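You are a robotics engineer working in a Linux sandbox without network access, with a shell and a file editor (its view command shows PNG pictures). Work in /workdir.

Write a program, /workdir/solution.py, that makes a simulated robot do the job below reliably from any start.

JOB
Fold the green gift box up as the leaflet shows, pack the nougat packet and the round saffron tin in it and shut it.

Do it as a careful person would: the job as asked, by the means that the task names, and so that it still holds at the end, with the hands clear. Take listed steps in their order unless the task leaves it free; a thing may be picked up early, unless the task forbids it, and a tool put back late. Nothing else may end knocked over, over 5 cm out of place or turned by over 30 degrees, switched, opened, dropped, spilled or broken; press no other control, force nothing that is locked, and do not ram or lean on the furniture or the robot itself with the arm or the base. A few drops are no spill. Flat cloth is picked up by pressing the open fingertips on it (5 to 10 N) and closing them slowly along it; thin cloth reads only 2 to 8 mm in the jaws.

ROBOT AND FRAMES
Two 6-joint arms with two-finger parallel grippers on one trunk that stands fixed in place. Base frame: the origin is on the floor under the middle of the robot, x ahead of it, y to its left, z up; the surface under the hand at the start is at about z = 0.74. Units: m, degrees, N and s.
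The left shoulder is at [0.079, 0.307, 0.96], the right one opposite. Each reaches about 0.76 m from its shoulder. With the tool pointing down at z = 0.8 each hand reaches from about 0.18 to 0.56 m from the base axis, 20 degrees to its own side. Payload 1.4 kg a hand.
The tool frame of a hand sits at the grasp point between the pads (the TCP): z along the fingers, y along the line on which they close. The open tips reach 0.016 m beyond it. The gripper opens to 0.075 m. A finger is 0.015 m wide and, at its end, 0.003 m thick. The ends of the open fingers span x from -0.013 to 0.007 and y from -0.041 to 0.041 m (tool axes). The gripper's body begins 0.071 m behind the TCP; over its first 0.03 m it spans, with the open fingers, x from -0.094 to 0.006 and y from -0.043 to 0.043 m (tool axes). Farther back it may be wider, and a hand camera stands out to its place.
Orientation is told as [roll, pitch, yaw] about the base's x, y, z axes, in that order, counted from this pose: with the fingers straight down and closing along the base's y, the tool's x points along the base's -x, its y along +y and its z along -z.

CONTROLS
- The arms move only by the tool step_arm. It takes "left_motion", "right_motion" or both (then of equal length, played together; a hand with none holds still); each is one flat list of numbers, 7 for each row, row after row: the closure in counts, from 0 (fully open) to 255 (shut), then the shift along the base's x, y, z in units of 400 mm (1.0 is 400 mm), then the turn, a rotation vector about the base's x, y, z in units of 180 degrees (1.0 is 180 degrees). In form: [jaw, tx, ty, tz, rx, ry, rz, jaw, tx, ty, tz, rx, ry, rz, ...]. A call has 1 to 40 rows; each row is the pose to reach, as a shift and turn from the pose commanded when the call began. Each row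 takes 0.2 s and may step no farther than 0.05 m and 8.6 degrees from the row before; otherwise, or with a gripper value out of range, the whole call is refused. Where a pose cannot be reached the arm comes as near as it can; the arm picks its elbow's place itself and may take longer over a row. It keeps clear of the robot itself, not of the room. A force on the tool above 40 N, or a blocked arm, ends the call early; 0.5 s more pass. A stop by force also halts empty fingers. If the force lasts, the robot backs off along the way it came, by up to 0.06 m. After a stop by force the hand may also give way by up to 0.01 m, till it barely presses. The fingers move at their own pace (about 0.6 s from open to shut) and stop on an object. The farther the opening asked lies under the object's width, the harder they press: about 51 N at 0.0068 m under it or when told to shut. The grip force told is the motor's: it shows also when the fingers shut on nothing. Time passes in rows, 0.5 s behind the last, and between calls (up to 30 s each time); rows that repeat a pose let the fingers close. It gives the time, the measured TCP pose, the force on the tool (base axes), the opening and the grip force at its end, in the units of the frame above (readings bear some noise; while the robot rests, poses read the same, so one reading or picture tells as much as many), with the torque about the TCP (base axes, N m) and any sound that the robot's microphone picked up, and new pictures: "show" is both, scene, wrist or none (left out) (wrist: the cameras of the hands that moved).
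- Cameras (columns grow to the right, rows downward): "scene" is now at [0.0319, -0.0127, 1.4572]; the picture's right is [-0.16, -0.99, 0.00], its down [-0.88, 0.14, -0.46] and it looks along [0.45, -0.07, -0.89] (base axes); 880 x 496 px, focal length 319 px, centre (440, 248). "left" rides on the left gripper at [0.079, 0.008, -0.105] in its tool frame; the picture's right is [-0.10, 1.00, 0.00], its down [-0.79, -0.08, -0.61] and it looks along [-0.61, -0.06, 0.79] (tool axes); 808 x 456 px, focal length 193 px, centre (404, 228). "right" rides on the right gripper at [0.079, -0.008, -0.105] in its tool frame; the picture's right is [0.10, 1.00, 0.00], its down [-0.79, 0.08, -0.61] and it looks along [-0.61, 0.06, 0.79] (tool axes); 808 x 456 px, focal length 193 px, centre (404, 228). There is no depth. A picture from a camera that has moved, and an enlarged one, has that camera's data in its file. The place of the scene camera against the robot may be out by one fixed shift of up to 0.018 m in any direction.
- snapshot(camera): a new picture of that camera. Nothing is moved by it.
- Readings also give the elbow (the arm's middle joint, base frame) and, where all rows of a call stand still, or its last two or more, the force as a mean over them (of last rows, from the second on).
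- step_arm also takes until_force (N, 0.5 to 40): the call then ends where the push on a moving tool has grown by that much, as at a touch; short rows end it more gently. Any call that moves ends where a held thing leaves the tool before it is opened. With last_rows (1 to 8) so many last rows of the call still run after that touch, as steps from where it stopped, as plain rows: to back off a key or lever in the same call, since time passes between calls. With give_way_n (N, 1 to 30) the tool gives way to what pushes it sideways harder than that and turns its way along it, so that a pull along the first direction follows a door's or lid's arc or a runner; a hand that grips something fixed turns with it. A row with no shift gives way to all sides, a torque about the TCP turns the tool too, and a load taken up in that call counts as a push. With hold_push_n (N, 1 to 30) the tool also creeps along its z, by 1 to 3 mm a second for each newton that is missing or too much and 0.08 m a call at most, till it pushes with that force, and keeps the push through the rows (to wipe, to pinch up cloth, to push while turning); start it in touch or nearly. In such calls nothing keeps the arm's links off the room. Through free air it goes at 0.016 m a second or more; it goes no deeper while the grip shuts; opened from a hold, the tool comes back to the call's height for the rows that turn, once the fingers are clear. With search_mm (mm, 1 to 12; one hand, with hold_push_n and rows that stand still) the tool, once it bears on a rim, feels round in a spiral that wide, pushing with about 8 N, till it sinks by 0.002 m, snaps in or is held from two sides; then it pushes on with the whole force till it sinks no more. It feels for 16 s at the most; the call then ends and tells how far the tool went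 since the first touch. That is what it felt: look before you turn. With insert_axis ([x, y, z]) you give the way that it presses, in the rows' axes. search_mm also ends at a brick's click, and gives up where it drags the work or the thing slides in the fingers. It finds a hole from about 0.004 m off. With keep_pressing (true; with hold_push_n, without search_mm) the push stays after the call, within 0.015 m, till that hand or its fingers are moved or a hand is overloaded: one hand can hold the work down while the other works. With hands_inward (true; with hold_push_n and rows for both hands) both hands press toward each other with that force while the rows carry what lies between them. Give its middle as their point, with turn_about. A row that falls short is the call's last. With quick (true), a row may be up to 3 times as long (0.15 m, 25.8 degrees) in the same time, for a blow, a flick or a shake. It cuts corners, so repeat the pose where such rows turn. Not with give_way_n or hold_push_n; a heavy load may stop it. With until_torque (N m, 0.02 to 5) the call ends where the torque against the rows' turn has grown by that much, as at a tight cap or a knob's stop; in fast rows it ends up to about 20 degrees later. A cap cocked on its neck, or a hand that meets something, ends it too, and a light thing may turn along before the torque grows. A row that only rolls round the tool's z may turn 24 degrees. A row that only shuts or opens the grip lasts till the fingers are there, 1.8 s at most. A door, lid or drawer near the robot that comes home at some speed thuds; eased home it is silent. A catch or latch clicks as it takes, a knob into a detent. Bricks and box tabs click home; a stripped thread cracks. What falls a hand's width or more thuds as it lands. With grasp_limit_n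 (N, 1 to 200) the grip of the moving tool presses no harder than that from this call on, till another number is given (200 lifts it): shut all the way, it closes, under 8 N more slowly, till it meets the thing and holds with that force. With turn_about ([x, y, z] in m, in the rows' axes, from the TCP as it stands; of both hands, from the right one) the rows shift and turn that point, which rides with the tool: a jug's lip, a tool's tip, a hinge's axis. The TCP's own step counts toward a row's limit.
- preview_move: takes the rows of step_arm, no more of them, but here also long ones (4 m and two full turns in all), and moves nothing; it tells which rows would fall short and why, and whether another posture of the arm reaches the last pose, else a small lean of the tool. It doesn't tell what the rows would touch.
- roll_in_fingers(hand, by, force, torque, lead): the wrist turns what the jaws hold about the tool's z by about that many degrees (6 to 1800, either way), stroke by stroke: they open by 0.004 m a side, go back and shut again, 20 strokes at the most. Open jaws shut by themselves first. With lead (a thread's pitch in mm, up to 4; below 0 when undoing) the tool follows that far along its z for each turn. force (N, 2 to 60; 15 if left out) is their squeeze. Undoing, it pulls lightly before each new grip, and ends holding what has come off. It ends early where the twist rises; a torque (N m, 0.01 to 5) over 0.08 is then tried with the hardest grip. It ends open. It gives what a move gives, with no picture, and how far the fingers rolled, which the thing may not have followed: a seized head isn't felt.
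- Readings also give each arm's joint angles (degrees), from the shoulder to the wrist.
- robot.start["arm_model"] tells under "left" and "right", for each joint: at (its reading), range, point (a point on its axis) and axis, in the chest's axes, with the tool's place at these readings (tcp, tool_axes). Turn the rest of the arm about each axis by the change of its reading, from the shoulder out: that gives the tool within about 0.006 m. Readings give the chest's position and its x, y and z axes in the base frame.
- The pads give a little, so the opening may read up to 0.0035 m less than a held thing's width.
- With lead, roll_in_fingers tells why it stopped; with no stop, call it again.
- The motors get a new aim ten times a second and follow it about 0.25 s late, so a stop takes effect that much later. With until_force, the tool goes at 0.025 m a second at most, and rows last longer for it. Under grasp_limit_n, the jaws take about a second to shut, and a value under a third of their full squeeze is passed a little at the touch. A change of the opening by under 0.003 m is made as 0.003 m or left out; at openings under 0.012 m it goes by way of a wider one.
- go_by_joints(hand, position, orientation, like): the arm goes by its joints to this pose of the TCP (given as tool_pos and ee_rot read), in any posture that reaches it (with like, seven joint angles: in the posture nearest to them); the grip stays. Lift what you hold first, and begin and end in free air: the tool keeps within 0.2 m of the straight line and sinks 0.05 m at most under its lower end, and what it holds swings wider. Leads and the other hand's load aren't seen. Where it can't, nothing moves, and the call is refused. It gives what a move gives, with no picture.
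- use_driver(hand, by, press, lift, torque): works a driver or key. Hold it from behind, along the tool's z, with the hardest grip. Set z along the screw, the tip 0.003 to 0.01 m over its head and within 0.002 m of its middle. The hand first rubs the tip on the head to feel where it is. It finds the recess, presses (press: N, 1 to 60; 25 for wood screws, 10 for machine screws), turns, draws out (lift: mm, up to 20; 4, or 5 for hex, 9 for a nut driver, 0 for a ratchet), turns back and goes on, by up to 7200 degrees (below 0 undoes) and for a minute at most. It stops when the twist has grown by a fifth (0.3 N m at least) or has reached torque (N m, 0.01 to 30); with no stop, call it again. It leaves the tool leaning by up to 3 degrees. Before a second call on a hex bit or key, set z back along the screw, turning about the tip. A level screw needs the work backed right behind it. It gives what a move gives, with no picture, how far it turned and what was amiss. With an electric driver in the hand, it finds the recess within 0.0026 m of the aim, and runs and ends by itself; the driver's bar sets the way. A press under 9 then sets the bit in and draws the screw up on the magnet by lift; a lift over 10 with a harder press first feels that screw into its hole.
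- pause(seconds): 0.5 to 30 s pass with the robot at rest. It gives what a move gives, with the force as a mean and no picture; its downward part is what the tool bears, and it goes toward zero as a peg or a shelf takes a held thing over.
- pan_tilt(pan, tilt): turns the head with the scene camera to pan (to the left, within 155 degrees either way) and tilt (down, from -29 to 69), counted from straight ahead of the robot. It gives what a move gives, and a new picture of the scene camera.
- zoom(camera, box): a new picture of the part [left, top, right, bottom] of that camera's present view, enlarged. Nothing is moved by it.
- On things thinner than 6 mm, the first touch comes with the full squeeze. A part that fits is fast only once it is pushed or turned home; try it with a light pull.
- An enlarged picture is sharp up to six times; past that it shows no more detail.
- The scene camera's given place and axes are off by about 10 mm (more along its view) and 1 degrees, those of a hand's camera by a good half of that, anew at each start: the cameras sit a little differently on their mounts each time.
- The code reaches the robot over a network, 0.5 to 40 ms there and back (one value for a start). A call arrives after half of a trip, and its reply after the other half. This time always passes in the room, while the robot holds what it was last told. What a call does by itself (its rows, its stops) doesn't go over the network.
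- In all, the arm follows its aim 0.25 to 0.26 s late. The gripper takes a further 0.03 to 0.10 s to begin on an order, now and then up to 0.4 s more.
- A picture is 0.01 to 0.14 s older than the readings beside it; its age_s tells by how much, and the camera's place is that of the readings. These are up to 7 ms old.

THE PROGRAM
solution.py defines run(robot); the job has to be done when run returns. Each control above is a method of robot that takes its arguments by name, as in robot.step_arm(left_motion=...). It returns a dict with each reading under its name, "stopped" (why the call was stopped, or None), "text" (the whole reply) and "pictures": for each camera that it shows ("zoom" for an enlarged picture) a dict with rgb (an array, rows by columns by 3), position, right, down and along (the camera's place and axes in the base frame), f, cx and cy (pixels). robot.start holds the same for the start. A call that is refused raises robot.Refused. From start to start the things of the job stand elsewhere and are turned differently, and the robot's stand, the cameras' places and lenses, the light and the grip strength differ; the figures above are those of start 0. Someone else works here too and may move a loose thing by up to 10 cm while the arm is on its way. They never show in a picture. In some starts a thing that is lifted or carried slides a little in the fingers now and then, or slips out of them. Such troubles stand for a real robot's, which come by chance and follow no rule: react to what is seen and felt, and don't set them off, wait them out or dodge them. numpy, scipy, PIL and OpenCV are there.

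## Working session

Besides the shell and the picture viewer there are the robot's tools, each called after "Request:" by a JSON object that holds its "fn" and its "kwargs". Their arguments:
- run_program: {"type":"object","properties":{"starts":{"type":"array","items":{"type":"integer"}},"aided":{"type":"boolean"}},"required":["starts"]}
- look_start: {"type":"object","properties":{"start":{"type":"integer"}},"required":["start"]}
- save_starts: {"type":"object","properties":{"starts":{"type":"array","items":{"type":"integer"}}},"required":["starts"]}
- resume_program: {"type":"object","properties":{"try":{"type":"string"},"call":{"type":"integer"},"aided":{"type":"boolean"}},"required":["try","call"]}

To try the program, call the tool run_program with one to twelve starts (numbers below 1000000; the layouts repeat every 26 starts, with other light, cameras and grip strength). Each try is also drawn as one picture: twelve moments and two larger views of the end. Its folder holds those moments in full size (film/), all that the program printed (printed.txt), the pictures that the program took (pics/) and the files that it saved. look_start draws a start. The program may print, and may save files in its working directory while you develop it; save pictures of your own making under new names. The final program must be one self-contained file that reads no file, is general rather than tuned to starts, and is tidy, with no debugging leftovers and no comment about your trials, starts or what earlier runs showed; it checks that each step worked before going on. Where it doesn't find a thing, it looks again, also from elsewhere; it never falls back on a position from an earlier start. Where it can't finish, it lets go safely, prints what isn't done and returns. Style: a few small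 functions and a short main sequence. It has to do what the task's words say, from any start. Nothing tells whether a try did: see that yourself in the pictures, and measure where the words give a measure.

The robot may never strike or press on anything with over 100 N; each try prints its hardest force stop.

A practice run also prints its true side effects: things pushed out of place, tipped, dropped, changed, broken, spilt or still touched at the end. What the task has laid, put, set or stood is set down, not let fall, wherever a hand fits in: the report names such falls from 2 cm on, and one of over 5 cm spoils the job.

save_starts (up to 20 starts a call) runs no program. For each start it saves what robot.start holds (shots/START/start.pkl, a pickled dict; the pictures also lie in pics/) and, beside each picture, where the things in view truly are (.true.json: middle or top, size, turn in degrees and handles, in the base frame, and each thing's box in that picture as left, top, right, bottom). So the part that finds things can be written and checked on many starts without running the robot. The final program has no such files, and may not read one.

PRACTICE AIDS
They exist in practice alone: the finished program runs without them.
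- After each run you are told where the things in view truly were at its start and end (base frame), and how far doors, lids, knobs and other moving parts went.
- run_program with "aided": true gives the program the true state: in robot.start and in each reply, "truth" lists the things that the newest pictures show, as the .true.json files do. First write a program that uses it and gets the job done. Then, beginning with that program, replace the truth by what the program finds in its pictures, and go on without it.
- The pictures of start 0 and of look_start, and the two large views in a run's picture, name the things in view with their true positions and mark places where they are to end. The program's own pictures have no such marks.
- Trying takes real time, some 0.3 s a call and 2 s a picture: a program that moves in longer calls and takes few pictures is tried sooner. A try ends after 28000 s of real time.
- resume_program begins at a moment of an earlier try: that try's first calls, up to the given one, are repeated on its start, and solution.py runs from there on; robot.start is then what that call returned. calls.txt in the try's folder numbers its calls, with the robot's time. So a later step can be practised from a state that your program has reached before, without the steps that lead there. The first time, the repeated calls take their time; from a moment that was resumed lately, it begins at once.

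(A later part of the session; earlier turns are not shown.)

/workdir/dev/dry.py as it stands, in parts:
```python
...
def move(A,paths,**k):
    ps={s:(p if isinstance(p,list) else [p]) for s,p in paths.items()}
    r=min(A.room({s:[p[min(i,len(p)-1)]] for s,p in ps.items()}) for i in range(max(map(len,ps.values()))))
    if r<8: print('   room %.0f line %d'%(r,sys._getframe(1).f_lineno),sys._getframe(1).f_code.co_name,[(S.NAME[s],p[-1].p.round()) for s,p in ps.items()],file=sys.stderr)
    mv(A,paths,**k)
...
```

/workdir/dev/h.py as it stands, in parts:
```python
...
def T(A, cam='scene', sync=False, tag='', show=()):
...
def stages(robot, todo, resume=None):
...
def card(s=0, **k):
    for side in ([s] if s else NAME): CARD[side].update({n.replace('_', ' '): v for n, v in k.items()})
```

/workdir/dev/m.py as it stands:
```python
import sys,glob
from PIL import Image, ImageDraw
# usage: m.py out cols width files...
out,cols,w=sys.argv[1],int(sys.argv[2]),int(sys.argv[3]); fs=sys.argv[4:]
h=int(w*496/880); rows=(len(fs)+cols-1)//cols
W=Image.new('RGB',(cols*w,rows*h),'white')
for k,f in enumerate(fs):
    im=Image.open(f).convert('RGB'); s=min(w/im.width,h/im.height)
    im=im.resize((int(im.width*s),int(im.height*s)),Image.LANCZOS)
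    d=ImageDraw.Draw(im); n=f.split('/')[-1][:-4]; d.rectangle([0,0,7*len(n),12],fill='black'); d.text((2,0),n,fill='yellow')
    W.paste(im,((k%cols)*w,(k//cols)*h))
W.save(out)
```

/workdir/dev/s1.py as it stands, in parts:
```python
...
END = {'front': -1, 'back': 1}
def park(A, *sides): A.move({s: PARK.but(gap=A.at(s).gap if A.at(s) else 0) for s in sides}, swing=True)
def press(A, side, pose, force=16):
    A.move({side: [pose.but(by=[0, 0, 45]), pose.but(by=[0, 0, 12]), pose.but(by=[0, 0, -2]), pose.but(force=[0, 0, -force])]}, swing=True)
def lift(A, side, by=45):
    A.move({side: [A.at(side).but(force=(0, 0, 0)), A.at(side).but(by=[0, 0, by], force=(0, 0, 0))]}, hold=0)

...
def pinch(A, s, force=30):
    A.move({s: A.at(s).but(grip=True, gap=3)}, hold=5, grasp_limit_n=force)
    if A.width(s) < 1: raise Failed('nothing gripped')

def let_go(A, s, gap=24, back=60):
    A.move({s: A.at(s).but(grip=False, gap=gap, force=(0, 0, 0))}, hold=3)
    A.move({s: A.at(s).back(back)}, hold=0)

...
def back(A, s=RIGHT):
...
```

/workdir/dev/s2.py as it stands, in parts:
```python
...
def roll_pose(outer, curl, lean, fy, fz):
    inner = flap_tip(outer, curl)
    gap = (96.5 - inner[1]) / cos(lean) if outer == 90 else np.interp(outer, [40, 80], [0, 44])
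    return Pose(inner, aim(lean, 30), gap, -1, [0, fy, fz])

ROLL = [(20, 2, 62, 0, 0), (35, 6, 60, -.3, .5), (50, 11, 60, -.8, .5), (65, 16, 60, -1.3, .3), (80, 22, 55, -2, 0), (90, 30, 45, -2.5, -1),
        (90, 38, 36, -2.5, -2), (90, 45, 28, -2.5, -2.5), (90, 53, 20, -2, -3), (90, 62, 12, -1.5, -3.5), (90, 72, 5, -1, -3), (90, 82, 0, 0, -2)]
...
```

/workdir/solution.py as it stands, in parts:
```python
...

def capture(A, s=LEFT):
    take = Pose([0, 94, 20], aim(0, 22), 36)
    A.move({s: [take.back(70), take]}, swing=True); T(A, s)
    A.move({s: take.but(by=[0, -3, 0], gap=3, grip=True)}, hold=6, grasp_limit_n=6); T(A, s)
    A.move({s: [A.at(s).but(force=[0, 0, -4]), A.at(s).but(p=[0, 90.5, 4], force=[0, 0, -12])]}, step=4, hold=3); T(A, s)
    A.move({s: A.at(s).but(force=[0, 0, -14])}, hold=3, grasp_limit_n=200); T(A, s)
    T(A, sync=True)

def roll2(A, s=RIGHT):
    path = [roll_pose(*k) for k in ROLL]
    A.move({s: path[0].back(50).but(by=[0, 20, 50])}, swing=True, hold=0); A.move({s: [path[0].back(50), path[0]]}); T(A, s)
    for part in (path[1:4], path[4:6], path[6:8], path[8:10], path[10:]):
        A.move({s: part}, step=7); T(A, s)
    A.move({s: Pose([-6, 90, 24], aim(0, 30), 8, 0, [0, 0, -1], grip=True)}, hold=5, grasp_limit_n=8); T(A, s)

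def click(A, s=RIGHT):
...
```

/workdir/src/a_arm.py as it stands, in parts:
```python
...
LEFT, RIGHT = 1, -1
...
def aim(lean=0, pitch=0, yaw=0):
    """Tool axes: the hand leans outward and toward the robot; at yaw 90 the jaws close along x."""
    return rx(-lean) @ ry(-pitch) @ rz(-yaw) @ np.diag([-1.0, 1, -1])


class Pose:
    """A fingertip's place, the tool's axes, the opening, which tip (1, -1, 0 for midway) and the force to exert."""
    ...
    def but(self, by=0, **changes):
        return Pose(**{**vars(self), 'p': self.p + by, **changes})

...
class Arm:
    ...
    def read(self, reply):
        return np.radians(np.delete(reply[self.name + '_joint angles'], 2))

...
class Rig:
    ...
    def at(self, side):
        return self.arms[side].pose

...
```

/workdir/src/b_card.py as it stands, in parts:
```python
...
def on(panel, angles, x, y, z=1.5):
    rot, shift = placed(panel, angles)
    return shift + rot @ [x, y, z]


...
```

Request:
{"fn": "resume_program", "kwargs": {"try": "061_start0", "call": 176, "aided": true}}

```text
start 0: the program ran to its end; ended at 501 s after 79 calls; force stops 0; side effects: gift box right inner is still touched; gift box left side is still touched; picture: runs/066_start0/film.png
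truly, at the start (base frame, m): green gift box middle [0.345, 0.05, 0.741], turned -90.0 degrees; nougat packet middle [0.385, -0.315, 0.756], turned -75.0 degrees; green gift box inside top [0.349, 0.05, 0.743], turned -90.0 degrees; round saffron tin middle [0.296, -0.338, 0.756], turned -75.0 degrees; sweets board middle [0.339, -0.327, 0.744], turned -75.0 degrees; green gift box left inner wall middle [0.345, 0.238, 0.741], turned to 0.0 degrees (shut 90.0, open 0.0); green gift box left wall top middle [0.345, 0.206, 0.741], turned to 0.0 degrees (shut 90.0, open 0.0); green gift box right inner wall middle [0.345, -0.138, 0.741], turned to 0.0 degrees (shut 90.0, open 0.0); green gift box left outer wall middle [0.345, 0.173, 0.741], turned to -0.0 degrees (shut 90.0, open 0.0); green gift box right wall top middle [0.345, -0.106, 0.741], turned to 0.0 degrees (shut 90.0, open 0.0); green gift box left front ear middle [0.26, 0.165, 0.741], turned to -0.0 degrees (shut 90.0, open 0.0); green gift box right outer wall middle [0.345, -0.073, 0.741], turned to -0.0 degrees (shut 90.0, open 0.0); green gift box left back ear middle [0.43, 0.165, 0.741], turned to 0.0 degrees (shut 90.0, open 0.0); green gift box right back ear middle [0.43, -0.065, 0.741], turned to 0.0 degrees (shut 90.0, open 0.0); green gift box right front ear middle [0.26, -0.065, 0.741], turned to -0.0 degrees (shut 90.0, open 0.0); green gift box right lid wing middle [0.516, -0.054, 0.741], turned to 0.0 degrees (shut 90.0, open 0.0)
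truly, at the end (base frame, m): green gift box middle [0.376, 0.134, 0.741], turned -82.0 degrees; green gift box inside top [0.38, 0.135, 0.743], turned -82.0 degrees; green gift box left outer wall middle [0.358, 0.256, 0.741], turned to -0.0 degrees (shut 90.0, open 0.0); green gift box right inner wall middle [0.387, 0.06, 0.807], turned to 61.7 degrees (shut 90.0, open 0.0); green gift box left front ear middle [0.315, 0.228, 0.776], turned to 60.9 degrees (shut 90.0, open 0.0); green gift box right wall top middle [0.392, 0.03, 0.802], turned to 38.3 degrees (shut 90.0, open 0.0); green gift box right front ear middle [0.346, 0.036, 0.777], turned to 83.5 degrees (shut 90.0, open 0.0); green gift box left back ear middle [0.406, 0.239, 0.776], turned to 68.8 degrees (shut 90.0, open 0.0); green gift box left wall top middle [0.353, 0.289, 0.742], turned to 0.5 degrees (shut 90.0, open 0.0); green gift box right outer wall middle [0.391, 0.035, 0.77], turned to 76.2 degrees (shut 90.0, open 0.0); green gift box left inner wall middle [0.348, 0.321, 0.742], turned to -0.0 degrees (shut 90.0, open 0.0); green gift box right back ear middle [0.433, 0.049, 0.777], turned to 83.5 degrees (shut 90.0, open 0.0); green gift box front wall middle [0.309, 0.125, 0.769], turned to 68.3 degrees (shut 90.0, open 0.0); green gift box back wall middle [0.443, 0.144, 0.769], turned to 68.7 degrees (shut 90.0, open 0.0); green gift box left lid wing middle [0.475, 0.254, 0.838], turned to 0.0 degrees (shut 90.0, open 0.0); green gift box right lid wing middle [0.506, 0.049, 0.837], turned to -3.1 degrees (shut 90.0, open 0.0)
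truly, parts that move: green gift box left inner wall turns from 90 (shut) to 0 (open) degrees: 0 at the start, 0 to 0 on the way, -0 at the end; green gift box left wall top turns from 90 (shut) to 0 (open) degrees: 0 at the start, 0 to 0.5 on the way, 0.5 at the end; green gift box right inner wall turns from 90 (shut) to 0 (open) degrees: 0 at the start, 0 to 79.8 on the way, 61.7 at the end; green gift box left outer wall turns from 90 (shut) to 0 (open) degrees: -0 at the start, -0 to 4.3 on the way, -0 at the end; green gift box right wall top turns from 90 (shut) to 0 (open) degrees: 0 at the start, 0 to 55.4 on the way, 38.3 at the end; green gift box left front ear turns from 90 (shut) to 0 (open) degrees: -0 at the start, -34.9 to 148.1 on the way, 60.9 at the end; green gift box right outer wall turns from 90 (shut) to 0 (open) degrees: -0 at the start, -0 to 99.9 on the way, 76.2 at the end; green gift box left back ear turns from 90 (shut) to 0 (open) degrees: 0 at the start, -28.9 to 154.8 on the way, 68.8 at the end
| l[-7.  3. -0.] w59 r[-1. -4.  1.] w71
T218  BW=71 FW=73 LBE=79 LFE=76 RBE=72 RFE=77 RIW=4 ROW=8 RWT=4 box [0. 0. 1.] 0.0 tilt 0 | l[-7.  3.  0.] w59 r[-1. -0. -0.] w40
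T220  BW=71 FW=73 LBE=79 LFE=76 RBE=79 RFE=79 RIW=6 RLW=-3 ROW=63 RWT=7 box [0. 0. 1.] 0.0 tilt 0 | l[-7.  3.  0.] w59 r[ 3. -3.  1.] w40
T223  BW=71 FW=73 L=-21 LBE=79 LFE=76 RFE=78 ROW=28 box [-1.  0.  1.] 0.0 tilt 0 | l[-7.  3.  0.] w59 r[-1.  1.  1.] w40
== flap_r ends at call 225
T227  BW=71 FW=73 L=-21 LBE=79 LFE=76 RBE=79 RFE=78 box [0. 0. 1.] 0.0 tilt 0 | l[-1. -2. -1.] w36 r[-1. -1. -1.] w40
T229  BW=71 FW=73 L=-21 LBE=79 LFE=76 RBE=79 RFE=78 box [0. 0. 1.] 0.0 tilt 0 | l[ 1. -2. -0.] w0 r[-0. -1. -0.] w40
T231  BW=72 FW=72 L=-21 LBE=69 LFE=61 RFE=78 box [-5. -1.  2.] 4.0 tilt 0 | l[-18.   6.  -3.] w0 r[-0. -1. -0.] w40
T233  BW=72 FW=72 L=-21 LBE=69 LFE=61 RFE=78 box [-5. -1.  2.] 4.0 tilt 0 | l[-19.   6.  -3.] w0 r[-0. -1. -0.] w40
T234  BW=72 FW=72 L=-21 LBE=69 LFE=61 RFE=78 box [-5. -1.  2.] 4.0 tilt 0 | l[-19.   8.  -3.] w0 r[ 0. -1. -0.] w40
== capture ends at call 234
T237  BW=72 FW=72 LBE=69 LFE=61 RBE=79 RFE=78 ROW=28 box [0. 0. 2.] 0.0 tilt 0 | l[-18.   7.  -3.] w0 r[ 1. -1.  0.] w0
T239  BW=72 FW=72 LBE=69 LFE=61 LOW=4 RBE=82 RFE=82 RIW=3 ROW=71 RWT=4 box [0. 0. 8.] 0.0 tilt 4 | l[-18.   7.  -3.] w0 r[ 1. -1.  3.] w28
T241  BW=71 FW=70 LBE=69 LFE=61 LOW=3 RBE=129 RFE=127 RIW=10 ROW=100 RWT=32 box [0. 0. 6.] 0.0 tilt 3 | l[-18.   7.  -3.] w0 r[ 1. -0.  3.] w55
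T243  BW=70 FW=69 LBE=69 LFE=61 RBE=126 RFE=123 RIW=12 ROW=100 RWT=55 box [1. 0. 1.] 0.0 tilt 0 | l[-18.   7.  -3.] w0 r[ 1. -6.  6.] w52
T245  BW=69 FW=68 LBE=69 LFE=61 RBE=120 RFE=121 RIW=54 ROW=99 RWT=45 box [1. 0. 1.] 0.0 tilt 0 | l[-18.   8.  -3.] w0 r[  2. -10.  12.] w44
T247  BW=68 FW=67 LBE=69 LFE=61 RBE=120 RFE=118 RIW=80 ROW=100 RWT=24 box [1. 0. 1.] 0.0 tilt 0 | l[-18.   8.  -4.] w0 r[  5. -17.  29.] w34
T249  BW=68 FW=68 LBE=69 LFE=61 RBE=120 RFE=118 RIW=74 ROW=99 RWT=30 box [1. 0. 1.] 0.0 tilt 0 | l[-18.   8.  -4.] w0 r[  6. -19.  31.] w34
== roll2 ends at call 249
T251  BW=69 FW=68 LBE=69 LFE=61 RBE=120 RFE=119 RIW=73 ROW=100 RWT=32 box [1. 0. 1.] 0.0 tilt 0 | l[-17.   7.  -3.] w0 r[  2. -17.  34.] w34
T254  BW=69 FW=68 LBE=69 LFE=61 RBE=84 RFE=84 RIW=62 ROW=76 RWT=38 box [ 0. -1.  1.] -1.0 tilt 0 | l[-18.   7.  -3.] w0 r[ 9. -4.  3.] w34
T255  BW=69 FW=68 LBE=69 LFE=61 RBE=84 RFE=84 RIW=62 ROW=76 RWT=38 box [ 0. -1.  1.] -1.0 tilt 0 | l[-18.   7.  -3.] w0 r[ 9. -4.  3.] w34
== click ends at call 255
```

```bash
cd /workdir && head -32 runs/066_start0/printed.txt | cut -c1-200; ls runs/066_start0/pics | grep png | tr '\n' ' '; python3 dev/m.py pics/a.png 3 620 $(ls runs/066_start0/pics/*.png | tail -16 | head -9)
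```

```text
T180  BW=78 FW=80 L=-21 LBE=-29 LFE=-35 RBE=74 RFE=78 RLW=-3 box [1. 1. 1.] 0.0 tilt 0 | l[-0. -0.  0.] w60 r[-3.  2. -1.] w54
T183  BW=78 FW=80 L=-21 LBE=-29 RBE=73 RFE=77 box [0. 0. 1.] 0.0 tilt 0 | l[-3.  1. -3.] w0 r[-3.  1. -1.] w54
T185  BW=78 FW=80 L=-21 LBE=8 RBE=73 RFE=77 box [0. 0. 1.] 0.0 tilt 0 | l[-2. -1. -2.] w0 r[-4.  2. -1.] w54
T187  BW=78 FW=80 LBE=76 LFE=-35 RBE=73 RFE=77 box [0. 0. 1.] 0.0 tilt 0 | l[-7. -2. -3.] w0 r[-4.  2. -1.] w54
T189  BW=78 FW=80 LBE=122 LFE=-35 RBE=72 RFE=77 box [0. 0. 1.] 0.0 tilt 0 | l[ 0. -2. -0.] w0 r[-3.  1. -1.] w54
T191  BW=71 FW=80 L=-21 LBE=155 LFE=-35 RBE=72 RFE=77 box [0. 0. 1.] 0.0 tilt 0 | l[ 8. -1.  3.] w0 r[-3.  1. -1.] w54
T194  BW=71 FW=80 LBE=80 LFE=-35 RBE=72 RFE=77 box [0. 0. 1.] 0.0 tilt 0 | l[3. 0. 2.] w0 r[-4.  2. -1.] w54
T197  BW=71 FW=80 L=-21 LBE=80 LFE=-35 RBE=72 RFE=77 box [0. 0. 1.] 0.0 tilt 0 | l[-2.  1. -2.] w0 r[-3.  2. -1.] w54
T199  BW=71 FW=82 LBE=80 LFE=7 RBE=72 RFE=77 box [0. 0. 1.] 0.0 tilt 0 | l[-5.  3. -4.] w0 r[-3.  2. -1.] w54
T201  BW=71 FW=86 LBE=80 LFE=75 RBE=72 RFE=77 box [0. 0. 1.] 0.0 tilt 0 | l[-0.  1.  0.] w0 r[-4.  2. -1.] w54
T203  BW=71 FW=77 LBE=80 LFE=116 RBE=72 RFE=77 box [0. 0. 1.] 0.0 tilt 0 | l[ 0. -4.  2.] w0 r[-4.  2. -1.] w54
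T205  BW=71 FW=73 LBE=80 LFE=148 RBE=72 RFE=77 box [0. 0. 1.] 0.0 tilt 0 | l[-8. -1.  0.] w0 r[-3.  1. -0.] w54
T208  BW=71 FW=73 LBE=80 LFE=76 RBE=72 RFE=77 box [0. 0. 1.] 0.0 tilt 0 | l[4. 0. 1.] w0 r[-4.  2. -1.] w54
== ears_l ends at call 208
T212  BW=71 FW=73 L=-21 LBE=80 LFE=76 RBE=72 RFE=77 box [0. 0. 1.] 0.0 tilt 0 | l[-8.  3. -0.] w59 r[-1.  1. -1.] w54
T216 up BW=71 FW=73 LBE=80 LFE=76 RBE=72 RFE=77 RIW=5 ROW=4 RWT=6 box [0. 0. 1.] 0.0 tilt 0 | l[-7.  3. -0.] w59 r[-1. -4.  1.] w71
T218  BW=71 FW=73 LBE=79 LFE=76 RBE=72 RFE=77 RIW=4 ROW=8 RWT=4 box [0. 0. 1.] 0.0 tilt 0 | l[-7.  3.  0.] w59 r[-1. -0. -0.] w40
T220  BW=71 FW=73 LBE=79 LFE=76 RBE=79 RFE=79 RIW=6 RLW=-3 ROW=63 RWT=7 box [0. 0. 1.] 0.0 tilt 0 | l[-7.  3.  0.] w59 r[ 3. -3.  1.] w40
T223  BW=71 FW=73 L=-21 LBE=79 LFE=76 RFE=78 ROW=28 box [-1.  0.  1.] 0.0 tilt 0 | l[-7.  3.  0.] w59 r[-1.  1.  1.] w40
== flap_r ends at call 225
T227  BW=71 FW=73 L=-21 LBE=79 LFE=76 RBE=79 RFE=78 box [0. 0. 1.] 0.0 tilt 0 | l[-1. -2. -1.] w36 r[-1. -1. -1.] w40
T229  BW=71 FW=73 L=-21 LBE=79 LFE=76 RBE=79 RFE=78 box [0. 0. 1.] 0.0 tilt 0 | l[ 1. -2. -0.] w0 r[-0. -1. -0.] w40
T231  BW=72 FW=72 L=-21 LBE=69 LFE=61 RFE=78 box [-5. -1.  2.] 4.0 tilt 0 | l[-18.   6.  -3.] w0 r[-0. -1. -0.] w40
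T233  BW=72 FW=72 L=-21 LBE=69 LFE=61 RFE=78 box [-5. -1.  2.] 4.0 tilt 0 | l[-19.   6.  -3.] w0 r[-0. -1. -0.] w40
T234  BW=72 FW=72 L=-21 LBE=69 LFE=61 RFE=78 box [-5. -1.  2.] 4.0 tilt 0 | l[-19.   8.  -3.] w0 r[ 0. -1. -0.] w40
== capture ends at call 234
T237  BW=72 FW=72 LBE=69 LFE=61 RBE=79 RFE=78 ROW=28 box [0. 0. 2.] 0.0 tilt 0 | l[-18.   7.  -3.] w0 r[ 1. -1.  0.] w0
T239  BW=72 FW=72 LBE=69 LFE=61 LOW=4 RBE=82 RFE=82 RIW=3 ROW=71 RWT=4 box [0. 0. 8.] 0.0 tilt 4 | l[-18.   7.  -3.] w0 r[ 1. -1.  3.] w28
T241  BW=71 FW=70 LBE=69 LFE=61 LOW=3 RBE=129 RFE=127 RIW=10 ROW=100 RWT=32 box [0. 0. 6.] 0.0 tilt 3 | l[-18.   7.  -3.] w0 r[ 1. -0.  3.] w55
T243  BW=70 FW=69 LBE=69 LFE=61 RBE=126 RFE=123 RIW=12 ROW=100 RWT=55 box [1. 0. 1.] 0.0 tilt 0 | l[-18.   7.  -3.] w0 r[ 1. -6.  6.] w52
T245  BW=69 FW=68 LBE=69 LFE=61 RBE=120 RFE=121 RIW=54 ROW=99 RWT=45 box [1. 0. 1.] 0.0 tilt 0 | l[-18.   8.  -3.] w0 r[  2. -10.  12.] w44
T247  BW=68 FW=67 LBE=69 LFE=61 RBE=120 RFE=118 RIW=80 ROW=100 RWT=24 box [1. 0. 1.] 0.0 tilt 0 | l[-18.   8.  -4.] w0 r[  5. -17.  29.] w34
219_right.png 223_zoom.png 226_left.png 229_left.png 231_left.png 233_left.png 235_left.png 238_left.png 241_left.png 244_left.png 246_left.png 248_left.png 250_left.png 253_left.png 258_zoom.png 262_right.png 264_right.png 266_right.png 269_right.png 274_left.png 276_left.png 278_left.png 280_left.png 281_zoom.png 284_right.png 286_right.png 289_right.png 291_right.png 293_right.png 295_right.png 297_right.png 299_right.png 302_right.png 303_zoom.png 
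```

View /workdir/pics/a.png

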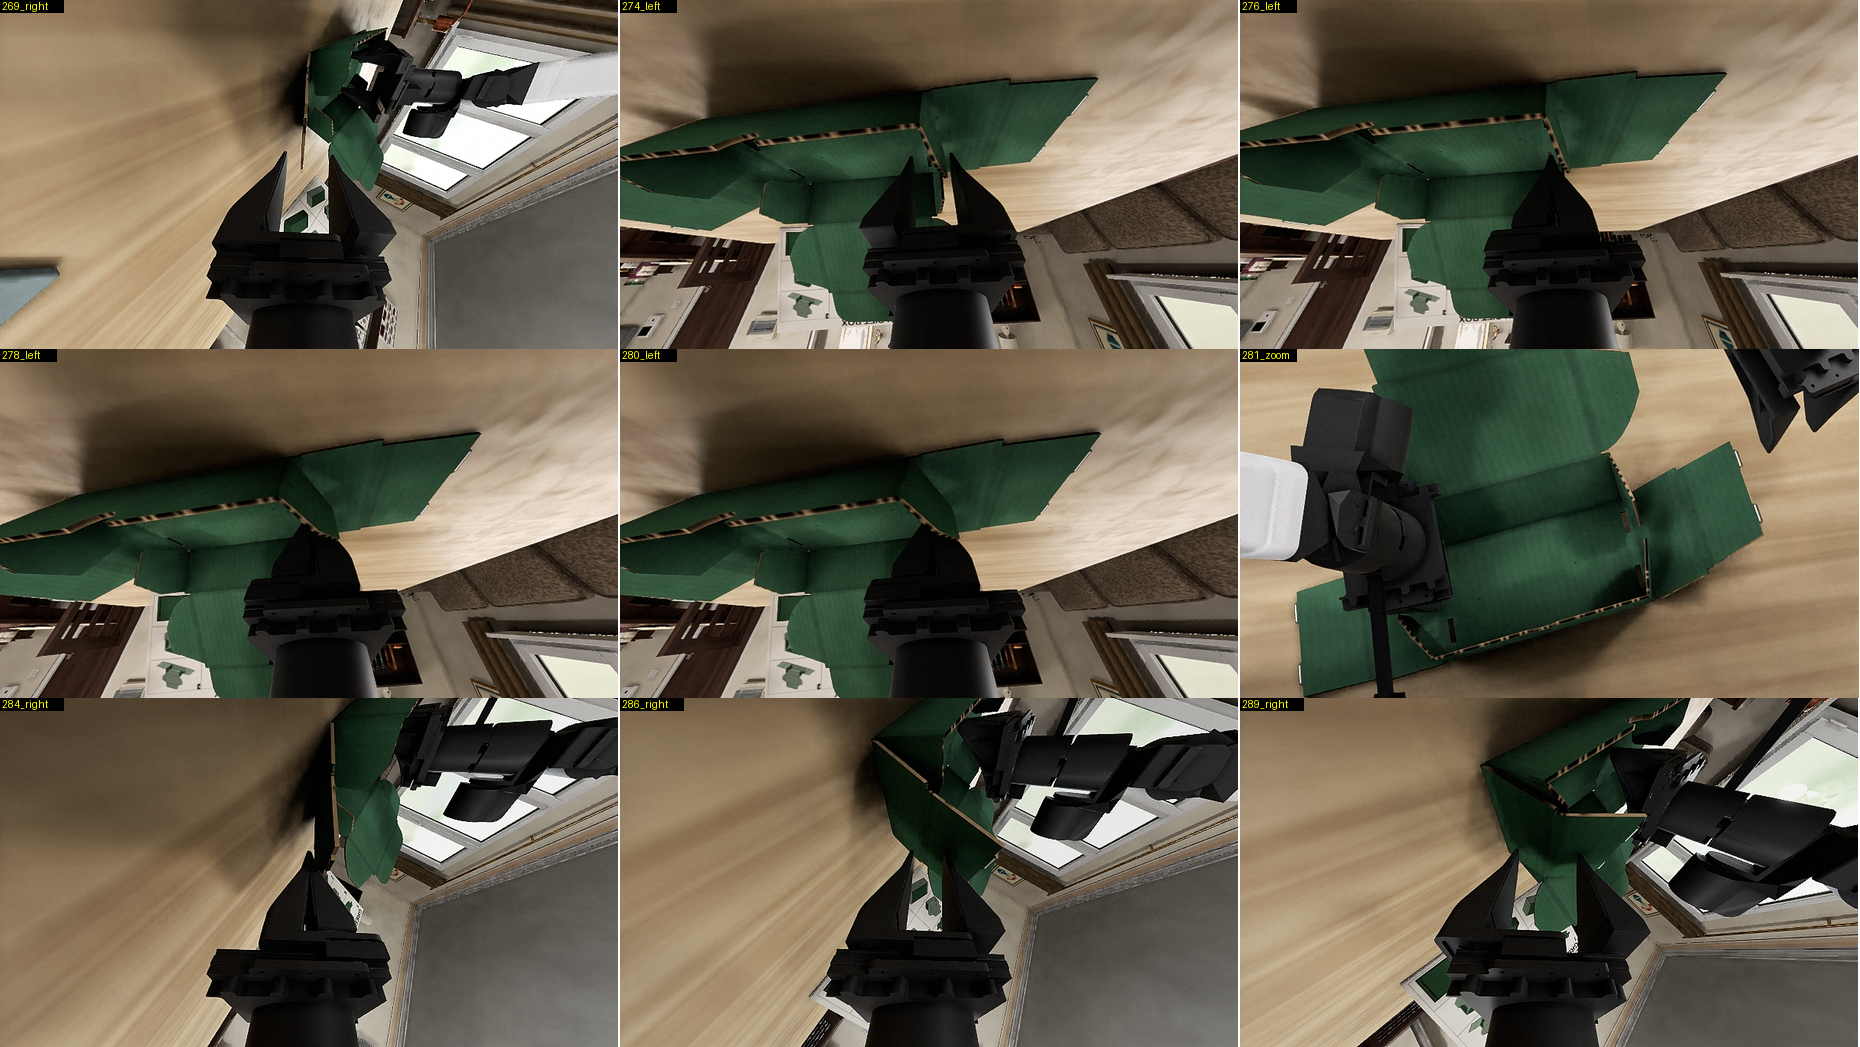

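```bash
cd /workdir && cat > dev/x1.py <<'E'
HOLD2 = Pose([0, 35, 3], aim(30, 3, 90), 60)
def ear_top(wall, angle, **more):
    pitch = {'front': 8, 'back': 32}[wall] + END[wall] * (angle - 85)
    return Pose(on(wall + ' ear', {wall: angle, wall + ' ear': 88}, END[wall] * 84, 122), aim(0, pitch), 3, grip=True).but(**more)

def square(A, s, wall):
    take = ear_top(wall, 76, grip=False, gap=34, by=[0, 3, 0])
    A.move({s: [take.back(55), take]}, swing=True)
    pinch(A, s, 10); T(A, s)
    A.move({s: [ear_top(wall, 85), ear_top(wall, 92), ear_top(wall, 97, force=[-END[wall] * 2, 0, -2])]}, step=4, hold=3); T(A, s)
    A.move({s: ear_top(wall, 90)}, hold=0)
    let_go(A, s, 30, 55); T(A, s)

def squares(A, s=RIGHT):
    card(front=80, back=78, lid=-18, front_ear=80, back_ear=80); card(RIGHT, outer=29)
    press(A, -s, HOLD2, 16); T(A, sync=True)
    square(A, s, 'back'); square(A, s, 'front')

def roll2(A, s=RIGHT):
    path = [roll_pose(*k) for k in ROLL]
    A.move({s: path[0].back(50).but(by=[0, 20, 50])}, swing=True, hold=0); A.move({s: [path[0].back(50), path[0]]}); T(A, s)
    for part in (path[1:4], path[4:6], path[6:8], path[8:10], path[10:]):
        A.move({s: part}, step=7); T(A, s)
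    A.move({s: Pose([-6, 90, 24], aim(0, 30), 8, 0, [0, 0, -1], grip=True)}, hold=5, grasp_limit_n=5); T(A, s)

def click(A, s=RIGHT):
    A.move({s: A.at(s).but(by=[0, 0, -8], force=[0, 0, -12])}, step=4, hold=3); T(A, s)
    let_go(A, s, 35, 70); T(A, s); T(A, sync=True)

def run(robot):
    stages(robot, [squares, roll2, click], ('066_start0', 'flap_r'))
E
./b.sh src/a_arm.py src/b_card.py dev/h.py dev/s1.py dev/s2.py dev/x1.py && python3 dev/dry.py
```

```text
[345, 50, 740.0]
   room 8 line 441 let_go [('right', array([-41.,  90.,  77.]))]
ok
```

Request:
{"fn": "resume_program", "kwargs": {"try": "066_start0", "call": 225, "aided": true}}

```text
start 0: the program ran to its end; ended at 523 s after 42 calls; force stops 0; side effects: gift box is still touched; gift box right inner is still touched; picture: runs/067_start0/film.png
truly, at the start (base frame, m): green gift box middle [0.345, 0.05, 0.741], turned -90.0 degrees; nougat packet middle [0.385, -0.315, 0.756], turned -75.0 degrees; green gift box inside top [0.349, 0.05, 0.743], turned -90.0 degrees; round saffron tin middle [0.296, -0.338, 0.756], turned -75.0 degrees; sweets board middle [0.339, -0.327, 0.744], turned -75.0 degrees; green gift box left inner wall middle [0.345, 0.238, 0.741], turned to 0.0 degrees (shut 90.0, open 0.0); green gift box left wall top middle [0.345, 0.206, 0.741], turned to 0.0 degrees (shut 90.0, open 0.0); green gift box right inner wall middle [0.345, -0.138, 0.741], turned to 0.0 degrees (shut 90.0, open 0.0); green gift box left outer wall middle [0.345, 0.173, 0.741], turned to -0.0 degrees (shut 90.0, open 0.0); green gift box right wall top middle [0.345, -0.106, 0.741], turned to 0.0 degrees (shut 90.0, open 0.0); green gift box left front ear middle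 [0.26, 0.165, 0.741], turned to -0.0 degrees (shut 90.0, open 0.0); green gift box right outer wall middle [0.345, -0.073, 0.741], turned to -0.0 degrees (shut 90.0, open 0.0); green gift box left back ear middle [0.43, 0.165, 0.741], turned to 0.0 degrees (shut 90.0, open 0.0); green gift box right back ear middle [0.43, -0.065, 0.741], turned to 0.0 degrees (shut 90.0, open 0.0); green gift box right front ear middle [0.26, -0.065, 0.741], turned to -0.0 degrees (shut 90.0, open 0.0); green gift box right lid wing middle [0.516, -0.054, 0.741], turned to 0.0 degrees (shut 90.0, open 0.0)
truly, at the end (base frame, m): green gift box middle [0.383, 0.138, 0.741], turned -83.0 degrees; nougat packet middle [0.385, -0.315, 0.756], turned -75.0 degrees; green gift box inside top [0.387, 0.138, 0.743], turned -83.0 degrees; green gift box right inner wall middle [0.396, 0.043, 0.805], turned to 72.7 degrees (shut 90.0, open 0.0); green gift box right front ear middle [0.359, 0.04, 0.773], turned to 81.9 degrees (shut 90.0, open 0.0); green gift box left front ear middle [0.335, 0.228, 0.773], turned to 76.0 degrees (shut 90.0, open 0.0); green gift box left back ear middle [0.406, 0.236, 0.772], turned to 79.4 degrees (shut 90.0, open 0.0); green gift box right wall top middle [0.399, 0.014, 0.795], turned to 36.7 degrees (shut 90.0, open 0.0); green gift box front wall middle [0.323, 0.13, 0.77], turned to 81.3 degrees (shut 90.0, open 0.0); green gift box back wall middle [0.443, 0.145, 0.771], turned to 84.1 degrees (shut 90.0, open 0.0); green gift box right outer wall middle [0.398, 0.03, 0.767], turned to 57.8 degrees (shut 90.0, open 0.0); green gift box left outer wall middle [0.368, 0.26, 0.742], turned to 0.0 degrees (shut 90.0, open 0.0); green gift box right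 back ear middle [0.43, 0.05, 0.772], turned to 83.5 degrees (shut 90.0, open 0.0); green gift box left wall top middle [0.363, 0.292, 0.742], turned to 0.5 degrees (shut 90.0, open 0.0); green gift box lid middle [0.47, 0.149, 0.849], turned to -20.8 degrees (shut 90.0, open 0.0); green gift box left lid wing middle [0.457, 0.252, 0.85], turned to 0.0 degrees (shut 90.0, open 0.0)
truly, parts that move: green gift box left inner wall turns from 90 (shut) to 0 (open) degrees: 0 at the start, 0 to 0 on the way, -0 at the end; green gift box left wall top turns from 90 (shut) to 0 (open) degrees: 0 at the start, 0 to 0.5 on the way, 0.5 at the end; green gift box right inner wall turns from 90 (shut) to 0 (open) degrees: 0 at the start, 0 to 120.4 on the way, 72.7 at the end; green gift box left outer wall turns from 90 (shut) to 0 (open) degrees: -0 at the start, -0 to -0 on the way, 0 at the end; green gift box right wall top turns from 90 (shut) to 0 (open) degrees: 0 at the start, 0 to 68.5 on the way, 36.7 at the end; green gift box left front ear turns from 90 (shut) to 0 (open) degrees: -0 at the start, -34.9 to 148.1 on the way, 76 at the end; green gift box right outer wall turns from 90 (shut) to 0 (open) degrees: -0 at the start, -0 to 91.5 on the way, 57.8 at the end; green gift box left back ear turns from 90 (shut) to 0 (open) degrees: 0 at the start, -28.9 to 154.8 on the way, 79.4 at the end
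T227  BW=71 FW=73 L=-21 LBE=79 LFE=76 RBE=79 RFE=78 ROW=28 box [0. 0. 1.] 0.0 tilt 0 | l[-7.  2. -0.] w59 r[-0. -1. -1.] w40
T230  BW=71 FW=73 LBE=79 LFE=76 RBE=89 RFE=78 RLW=-3 ROW=28 box [0. 0. 1.] 0.0 tilt 0 | l[-7.  2.  0.] w59 r[-2. -2. -2.] w2
T232  BW=92 FW=73 LBE=79 LFE=76 RBE=89 RFE=78 RLW=-3 ROW=28 box [0. 0. 1.] 0.0 tilt 0 | l[-7.  2.  0.] w59 r[-4. -3. -0.] w2
T236  BW=85 FW=73 LBE=79 LFE=76 RBE=82 RFE=78 RLW=-3 ROW=28 box [0. 0. 1.] 0.0 tilt 0 | l[-8.  2.  0.] w59 r[ 1. -0. -0.] w30
T239  BW=85 FW=73 L=-21 LBE=79 LFE=76 RBE=82 RFE=90 ROW=28 box [0. 0. 1.] 0.0 tilt 0 | l[-8.  2.  0.] w59 r[-1. -3. -4.] w3
T241  BW=85 FW=86 LBE=79 LFE=76 RBE=82 RFE=88 RLW=-3 ROW=28 box [3. 2. 1.] 2.0 tilt 0 | l[-7.  2.  1.] w59 r[-1.  1.  1.] w3
T245  BW=85 FW=80 LBE=79 LFE=76 RBE=82 RFE=78 RLW=-3 ROW=28 box [3. 2. 1.] 2.0 tilt 0 | l[-7.  2. -0.] w59 r[ 3. -1. -2.] w30
== squares ends at call 245
T248  BW=85 FW=80 L=-21 LBE=79 LFE=76 RBE=82 RFE=78 ROW=28 box [3. 2. 1.] 2.0 tilt 0 | l[-7.  2. -0.] w59 r[2. 0. 1.] w0
T250  BW=84 FW=79 LBE=79 LFE=76 RBE=87 RFE=86 RIW=4 RLW=-3 ROW=76 RWT=5 box [3. 2. 1.] 2.0 tilt 0 | l[-7.  2. -0.] w59 r[ 0. -1.  2.] w27
T252  BW=84 FW=79 LBE=79 LFE=76 RBE=105 RFE=96 RIW=13 RLW=-3 ROW=92 RWT=38 box [3. 2. 1.] 2.0 tilt 0 | l[-7.  2.  0.] w59 r[ 1. -4.  9.] w55
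T254  BW=84 FW=79 LBE=79 LFE=76 RBE=104 RFE=98 RIW=14 RLW=-3 ROW=92 RWT=64 box [3. 2. 1.] 3.0 tilt 0 | l[-7.  3. -0.] w59 r[ 1. -5.  6.] w53
T256  BW=84 FW=79 LBE=79 LFE=76 RBE=102 RFE=98 RIW=50 RLW=-3 ROW=91 RWT=68 box [3. 2. 1.] 3.0 tilt 0 | l[-7.  3. -0.] w60 r[ 3. -6.  3.] w43
  !257 ['stopped in row 5 (right hand): the held thing left the tool; the commanded pose is now the measured one']
T259  BW=84 FW=80 LBE=79 LFE=76 RBE=90 RFE=92 RIW=99 RLW=-3 ROW=90 RWT=60 box [3. 2. 1.] 3.0 tilt 0 | l[-7.  2.  0.] w59 r[ 5. -4.  7.] w22
T261  BW=84 FW=80 LBE=79 LFE=76 RBE=89 RFE=89 RIW=109 RLW=-3 ROW=90 RWT=61 box [3. 2. 1.] 3.0 tilt 0 | l[-8.  2. -0.] w59 r[ 6. -3.  7.] w15
== roll2 ends at call 261
T263  BW=84 FW=81 L=-21 LBE=79 LFE=76 RBE=90 RFE=90 RIW=120 ROW=90 RWT=59 box [3. 2. 1.] 3.0 tilt 0 | l[-8.  2. -0.] w59 r[ -3.  -1. -12.] w9
T266  BW=84 FW=81 L=-21 LBE=79 LFE=76 RBE=84 RFE=82 RIW=73 ROW=58 RWT=37 box [2. 2. 1.] 2.0 tilt 0 | l[-8.  2. -0.] w59 r[-1.  1. -0.] w35
T267  BW=84 FW=81 L=-21 LBE=79 LFE=76 RBE=84 RFE=82 RIW=73 ROW=58 RWT=37 box [2. 2. 1.] 2.0 tilt 0 | l[-8.  3. -0.] w59 r[-1.  1. -0.] w35
== click ends at call 267
```

```bash
cd /workdir && python3 - <<'E'
s=open('dev/x1.py').read()
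s=s[:s.index('def run(')]+'''
def capture(A, s=LEFT):
    card(front=80, back=85, lid=-18, front_ear=80, back_ear=80); card(RIGHT, outer=29)
    lift(A, s, 70); park(A, -s); T(A, sync=True)
    take = Pose([0, 95, 20], aim(0, 22), 36)
    A.move({s: [take.back(70), take]}, swing=True); T(A, s)
    A.move({s: take.but(by=[0, -4, 0], gap=3, grip=True)}, hold=6, grasp_limit_n=4); T(A, s)
    A.move({s: A.at(s).but(p=[2, 90.5, 3], force=[0, 0, -3])}, step=4, hold=2); T(A, s)
    A.move({s: A.at(s).but(force=[0, 0, -9])}, step=4, hold=3); T(A, s)
    A.move({s: A.at(s).but(force=[0, 0, -9])}, hold=5, grasp_limit_n=200); T(A, s)
    A.move({s: A.at(s).but(force=[0, 0, -14], axes=aim(-2, 22))}, hold=1); T(A, sync=True)

def run(robot):
    stages(robot, [capture, roll2, click], ('067_start0', 'squares'))
'''
s=s.replace("grasp_limit_n=5)","grasp_limit_n=15)")
open('dev/x1.py','w').write(s)
E
./b.sh src/a_arm.py src/b_card.py dev/h.py dev/s1.py dev/s2.py dev/x1.py && python3 dev/dry.py
```

```text
[345, 50, 740.0]
   room 8 line 441 let_go [('right', array([-41.,  90.,  77.]))]
ok
```

Request:
{"fn": "resume_program", "kwargs": {"try": "067_start0", "call": 245, "aided": true}}

```text
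start 0: the program ran to its end; ended at 541 s after 36 calls; force stops 0; side effects: gift box is still touched; gift box left front ear is still touched; gift box left back ear is still touched; gift box left side is still touched; gift box left dust is still touched; picture: runs/068_start0/film.png
truly, at the start (base frame, m): green gift box middle [0.345, 0.05, 0.741], turned -90.0 degrees; nougat packet middle [0.385, -0.315, 0.756], turned -75.0 degrees; green gift box inside top [0.349, 0.05, 0.743], turned -90.0 degrees; round saffron tin middle [0.296, -0.338, 0.756], turned -75.0 degrees; sweets board middle [0.339, -0.327, 0.744], turned -75.0 degrees; green gift box left inner wall middle [0.345, 0.238, 0.741], turned to 0.0 degrees (shut 90.0, open 0.0); green gift box left wall top middle [0.345, 0.206, 0.741], turned to 0.0 degrees (shut 90.0, open 0.0); green gift box right inner wall middle [0.345, -0.138, 0.741], turned to 0.0 degrees (shut 90.0, open 0.0); green gift box left outer wall middle [0.345, 0.173, 0.741], turned to -0.0 degrees (shut 90.0, open 0.0); green gift box right wall top middle [0.345, -0.106, 0.741], turned to 0.0 degrees (shut 90.0, open 0.0); green gift box left front ear middle [0.26, 0.165, 0.741], turned to -0.0 degrees (shut 90.0, open 0.0); green gift box right outer wall middle [0.345, -0.073, 0.741], turned to -0.0 degrees (shut 90.0, open 0.0); green gift box left back ear middle [0.43, 0.165, 0.741], turned to 0.0 degrees (shut 90.0, open 0.0); green gift box right back ear middle [0.43, -0.065, 0.741], turned to 0.0 degrees (shut 90.0, open 0.0); green gift box right front ear middle [0.26, -0.065, 0.741], turned to -0.0 degrees (shut 90.0, open 0.0); green gift box right lid wing middle [0.516, -0.054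, 0.741], turned to 0.0 degrees (shut 90.0, open 0.0)
truly, at the end (base frame, m): green gift box middle [0.39, 0.137, 0.741], turned -78.0 degrees; green gift box inside top [0.394, 0.138, 0.743], turned -78.0 degrees; green gift box left back ear middle [0.402, 0.233, 0.769], turned to 86.0 degrees (shut 90.0, open 0.0); green gift box left front ear middle [0.341, 0.221, 0.769], turned to 85.4 degrees (shut 90.0, open 0.0); green gift box left outer wall middle [0.365, 0.258, 0.741], turned to -0.0 degrees (shut 90.0, open 0.0); green gift box right front ear middle [0.377, 0.028, 0.769], turned to 54.9 degrees (shut 90.0, open 0.0); green gift box left wall top middle [0.358, 0.29, 0.742], turned to 0.5 degrees (shut 90.0, open 0.0); green gift box left inner wall middle [0.352, 0.321, 0.742], turned to -0.0 degrees (shut 90.0, open 0.0); green gift box right back ear middle [0.443, 0.046, 0.769], turned to 65.3 degrees (shut 90.0, open 0.0); green gift box right outer wall middle [0.416, 0.017, 0.743], turned to 2.4 degrees (shut 90.0, open 0.0); green gift box front wall middle [0.335, 0.126, 0.771], turned to 90.9 degrees (shut 90.0, open 0.0); green gift box back wall middle [0.445, 0.149, 0.771], turned to 91.7 degrees (shut 90.0, open 0.0); green gift box right wall top middle [0.422, -0.015, 0.744], turned to 0.8 degrees (shut 90.0, open 0.0); green gift box left lid wing middle [0.441, 0.254, 0.853], turned to -2.0 degrees (shut 90.0, open 0.0); green gift box right lid wing middle [0.484, 0.051, 0.853], turned to -3.1 degrees (shut 90.0, open 0.0); green gift box right inner wall middle [0.429, -0.047, 0.746], turned to 0.9 degrees (shut 90.0, open 0.0)
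truly, parts that move: green gift box left inner wall turns from 90 (shut) to 0 (open) degrees: 0 at the start, 0 to 0 on the way, -0 at the end; green gift box left wall top turns from 90 (shut) to 0 (open) degrees: 0 at the start, 0 to 0.5 on the way, 0.5 at the end; green gift box right inner wall turns from 90 (shut) to 0 (open) degrees: 0 at the start, 0 to 1.4 on the way, 0.9 at the end; green gift box left outer wall turns from 90 (shut) to 0 (open) degrees: -0 at the start, -0 to 0.3 on the way, -0 at the end; green gift box right wall top turns from 90 (shut) to 0 (open) degrees: 0 at the start, 0 to 1.3 on the way, 0.8 at the end; green gift box left front ear turns from 90 (shut) to 0 (open) degrees: -0 at the start, -0 to 85.4 on the way, 85.4 at the end; green gift box right outer wall turns from 90 (shut) to 0 (open) degrees: -0 at the start, -0 to 28.4 on the way, 2.4 at the end; green gift box left back ear turns from 90 (shut) to 0 (open) degrees: 0 at the start, 0 to 86 on the way, 86 at the end
T248  BW=85 FW=80 L=-21 LBE=79 LFE=76 RBE=82 RFE=78 RLW=-3 box [3. 2. 1.] 2.0 tilt 0 | l[-2. -0.  1.] w60 r[2. 1. 3.] w30
T250  BW=85 FW=80 L=-21 LBE=79 LFE=76 RBE=82 RFE=78 box [0. 0. 1.] 0.0 tilt 0 | l[0. 1. 1.] w36 r[2. 0. 2.] w30
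T252  BW=85 FW=80 L=-20 LBE=86 LFE=83 RBE=82 RFE=78 box [6. 0. 1.] 5.0 tilt 0 | l[-0.  2. -0.] w2 r[2. 0. 2.] w30
T254  BW=91 FW=90 L=-20 LBE=86 LFE=85 RBE=82 RFE=77 box [6. 0. 2.] 5.0 tilt 0 | l[-2.  3.  1.] w3 r[2. 1. 2.] w30
T256  BW=92 FW=91 L=-20 LBE=86 LFE=85 LLW=-2 RBE=82 RFE=77 box [6. 0. 1.] 5.0 tilt 0 | l[-2.  2. -1.] w3 r[2. 1. 2.] w30
T258  BW=92 FW=91 L=-20 LBE=86 LFE=85 LLW=-2 RBE=82 RFE=77 box [6. 0. 2.] 5.0 tilt 0 | l[-2.  2. -1.] w2 r[2. 1. 2.] w30
T260  BW=92 FW=91 L=-20 LBE=86 LFE=85 LLW=-2 RBE=82 RFE=77 box [6. 0. 1.] 5.0 tilt 0 | l[-2.  3. -1.] w2 r[1. 1. 2.] w30
== capture ends at call 260
T263  BW=92 FW=91 LBE=86 LFE=85 LLW=-2 RFE=77 ROW=9 box [0. 0. 1.] 0.0 tilt 0 | l[-2.  3. -2.] w2 r[-0.  1.  0.] w0
T265  BW=92 LBE=86 LFE=85 RBE=83 RFE=77 RLW=-3 ROW=9 box [ 0. -1.  1.] 0.0 tilt 0 | l[-3.  2. -2.] w2 r[-2. -4.  3.] w27
T267  BW=92 FW=91 LBE=86 LFE=85 RBE=83 RFE=77 RLW=-3 ROW=9 box [ 0. -1.  1.] 0.0 tilt 0 | l[-2.  2. -1.] w2 r[-6. -8.  2.] w55
T269  BW=92 FW=91 LBE=86 LFE=85 RBE=83 RFE=77 RLW=-3 ROW=9 box [ 0. -1.  1.] 0.0 tilt 0 | l[-2.  2. -1.] w2 r[ -5. -11.   1.] w52
T271  BW=92 FW=91 LBE=86 LFE=85 RBE=83 RFE=77 RLW=-3 ROW=9 box [ 0. -1.  1.] 0.0 tilt 0 | l[-2.  3. -1.] w2 r[ -1. -11.  -1.] w43
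T273  BW=92 FW=91 LBE=86 LFE=85 RBE=83 RFE=77 RLW=-3 ROW=8 box [ 0. -1.  1.] 0.0 tilt 0 | l[-2.  2. -1.] w2 r[  1. -10.   2.] w24
T275  BW=92 FW=91 LBE=86 LFE=85 RBE=83 RFE=77 ROW=8 box [ 0. -1.  1.] 0.0 tilt 0 | l[-2.  3. -1.] w2 r[ 1. -6.  1.] w0
== roll2 ends at call 275
T277  BW=92 FW=91 LBE=86 LFE=85 RBE=83 RFE=76 ROW=8 box [ 0. -1.  1.] 0.0 tilt 0 | l[-2.  3. -1.] w2 r[-0. -9. -0.] w0
T280  BW=92 FW=91 LBE=86 LFE=85 LLW=-2 RBE=65 RFE=55 ROW=2 box [ 0. -1.  1.] 0.0 tilt 0 | l[-2.  2. -1.] w2 r[ 2. -3.  0.] w35
T281  BW=92 FW=91 LBE=86 LFE=85 LLW=-2 RBE=65 RFE=55 ROW=2 box [ 0. -1.  1.] 0.0 tilt 0 | l[-2.  2. -1.] w2 r[ 2. -3.  0.] w35
== click ends at call 281
```

```bash
cd /workdir && python3 - <<'E'
s=open('dev/x1.py').read()
s=s[:s.index('def run(')]+'''
def stand(A, s=RIGHT):
    card(front=80, back=85, lid=-18, front_ear=80, back_ear=80); card(RIGHT, outer=29)
    path = [roll_pose(*k) for k in ROLL[:5] + [(88, 22, 55, -3, 0)]]
    A.move({s: path[0].back(50).but(by=[0, 20, 50])}, swing=True, hold=0); A.move({s: [path[0].back(50), path[0]]}); T(A, s)
    A.move({s: path[1:]}, step=7, hold=3); T(A, s)
    A.move({s: [p.but(force=(0, 0, 0)) for p in path[4:1:-1]] + [path[2].but(by=[0, 25, 0], force=(0, 0, 0))]}, hold=0); T(A, s); card(s, outer=46)

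def roll3(A, s=RIGHT):
    path = [roll_pose(*k) for k in ROLL[2:]]
    A.move({s: [path[0].but(by=[0, 25, 0]), path[0]]}); T(A, s)
    for part in (path[1:2], path[2:4], path[4:6], path[6:8], path[8:]):
        A.move({s: part}, step=7); T(A, s)
    A.move({s: Pose([-6, 90, 24], aim(0, 30), 8, 0, [0, 0, -1], grip=True)}, hold=5, grasp_limit_n=15); T(A, s)

def run(robot):
    stages(robot, [stand, capture, roll3, click], ('067_start0', 'squares'))
'''
s=s.replace("; card(RIGHT, outer=29)\n    lift(A, s, 70); park(A, -s); T(A, sync=True)","\n    lift(A, s, 70); T(A, sync=True)")
s=s.replace("take = Pose([0, 95, 20], aim(0, 22), 36)","take = Pose([0, 95, 20], aim(0, 22), 30)").replace("take.but(by=[0, -4, 0], gap=3","take.but(by=[0, -3, 0], gap=3")
s=s.replace("A.move({s: A.at(s).but(force=[0, 0, -14], axes=aim(-2, 22))}, hold=1); T(A, sync=True)","A.move({s: A.at(s).but(force=[0, 0, -14], axes=aim(-2, 22))}, hold=1); T(A, -s); T(A, sync=True)")
open('dev/x1.py','w').write(s)
E
./b.sh src/a_arm.py src/b_card.py dev/h.py dev/s1.py dev/s2.py dev/x1.py && python3 dev/dry.py
```

```text
[345, 50, 740.0]
   swing right {'wing/f+': ([4, 105, 66], [0.09, -0.22, -0.97]), 'wing/f-': ([9, 110, 64], [0.1, -0.26, -0.96])} from [-27.  91.  84.] line 621 stand stages 380
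   room 8 line 441 let_go [('right', array([-41.,  90.,  77.]))]
ok
```

```bash
cd /workdir && sed -i 's|    path = \[roll_pose(\*k) for k in ROLL\[:5\] + \[(88, 22, 55, -3, 0)\]\]|&\n    A.move({s: Pose([-25, 170, 100], aim(20, 25), 30)}, hold=0)|' dev/x1.py && ./b.sh src/a_arm.py src/b_card.py dev/h.py dev/s1.py dev/s2.py dev/x1.py && python3 dev/dry.py
```

```text
[345, 50, 740.0]
   room 8 line 441 let_go [('right', array([-41.,  90.,  77.]))]
ok
```

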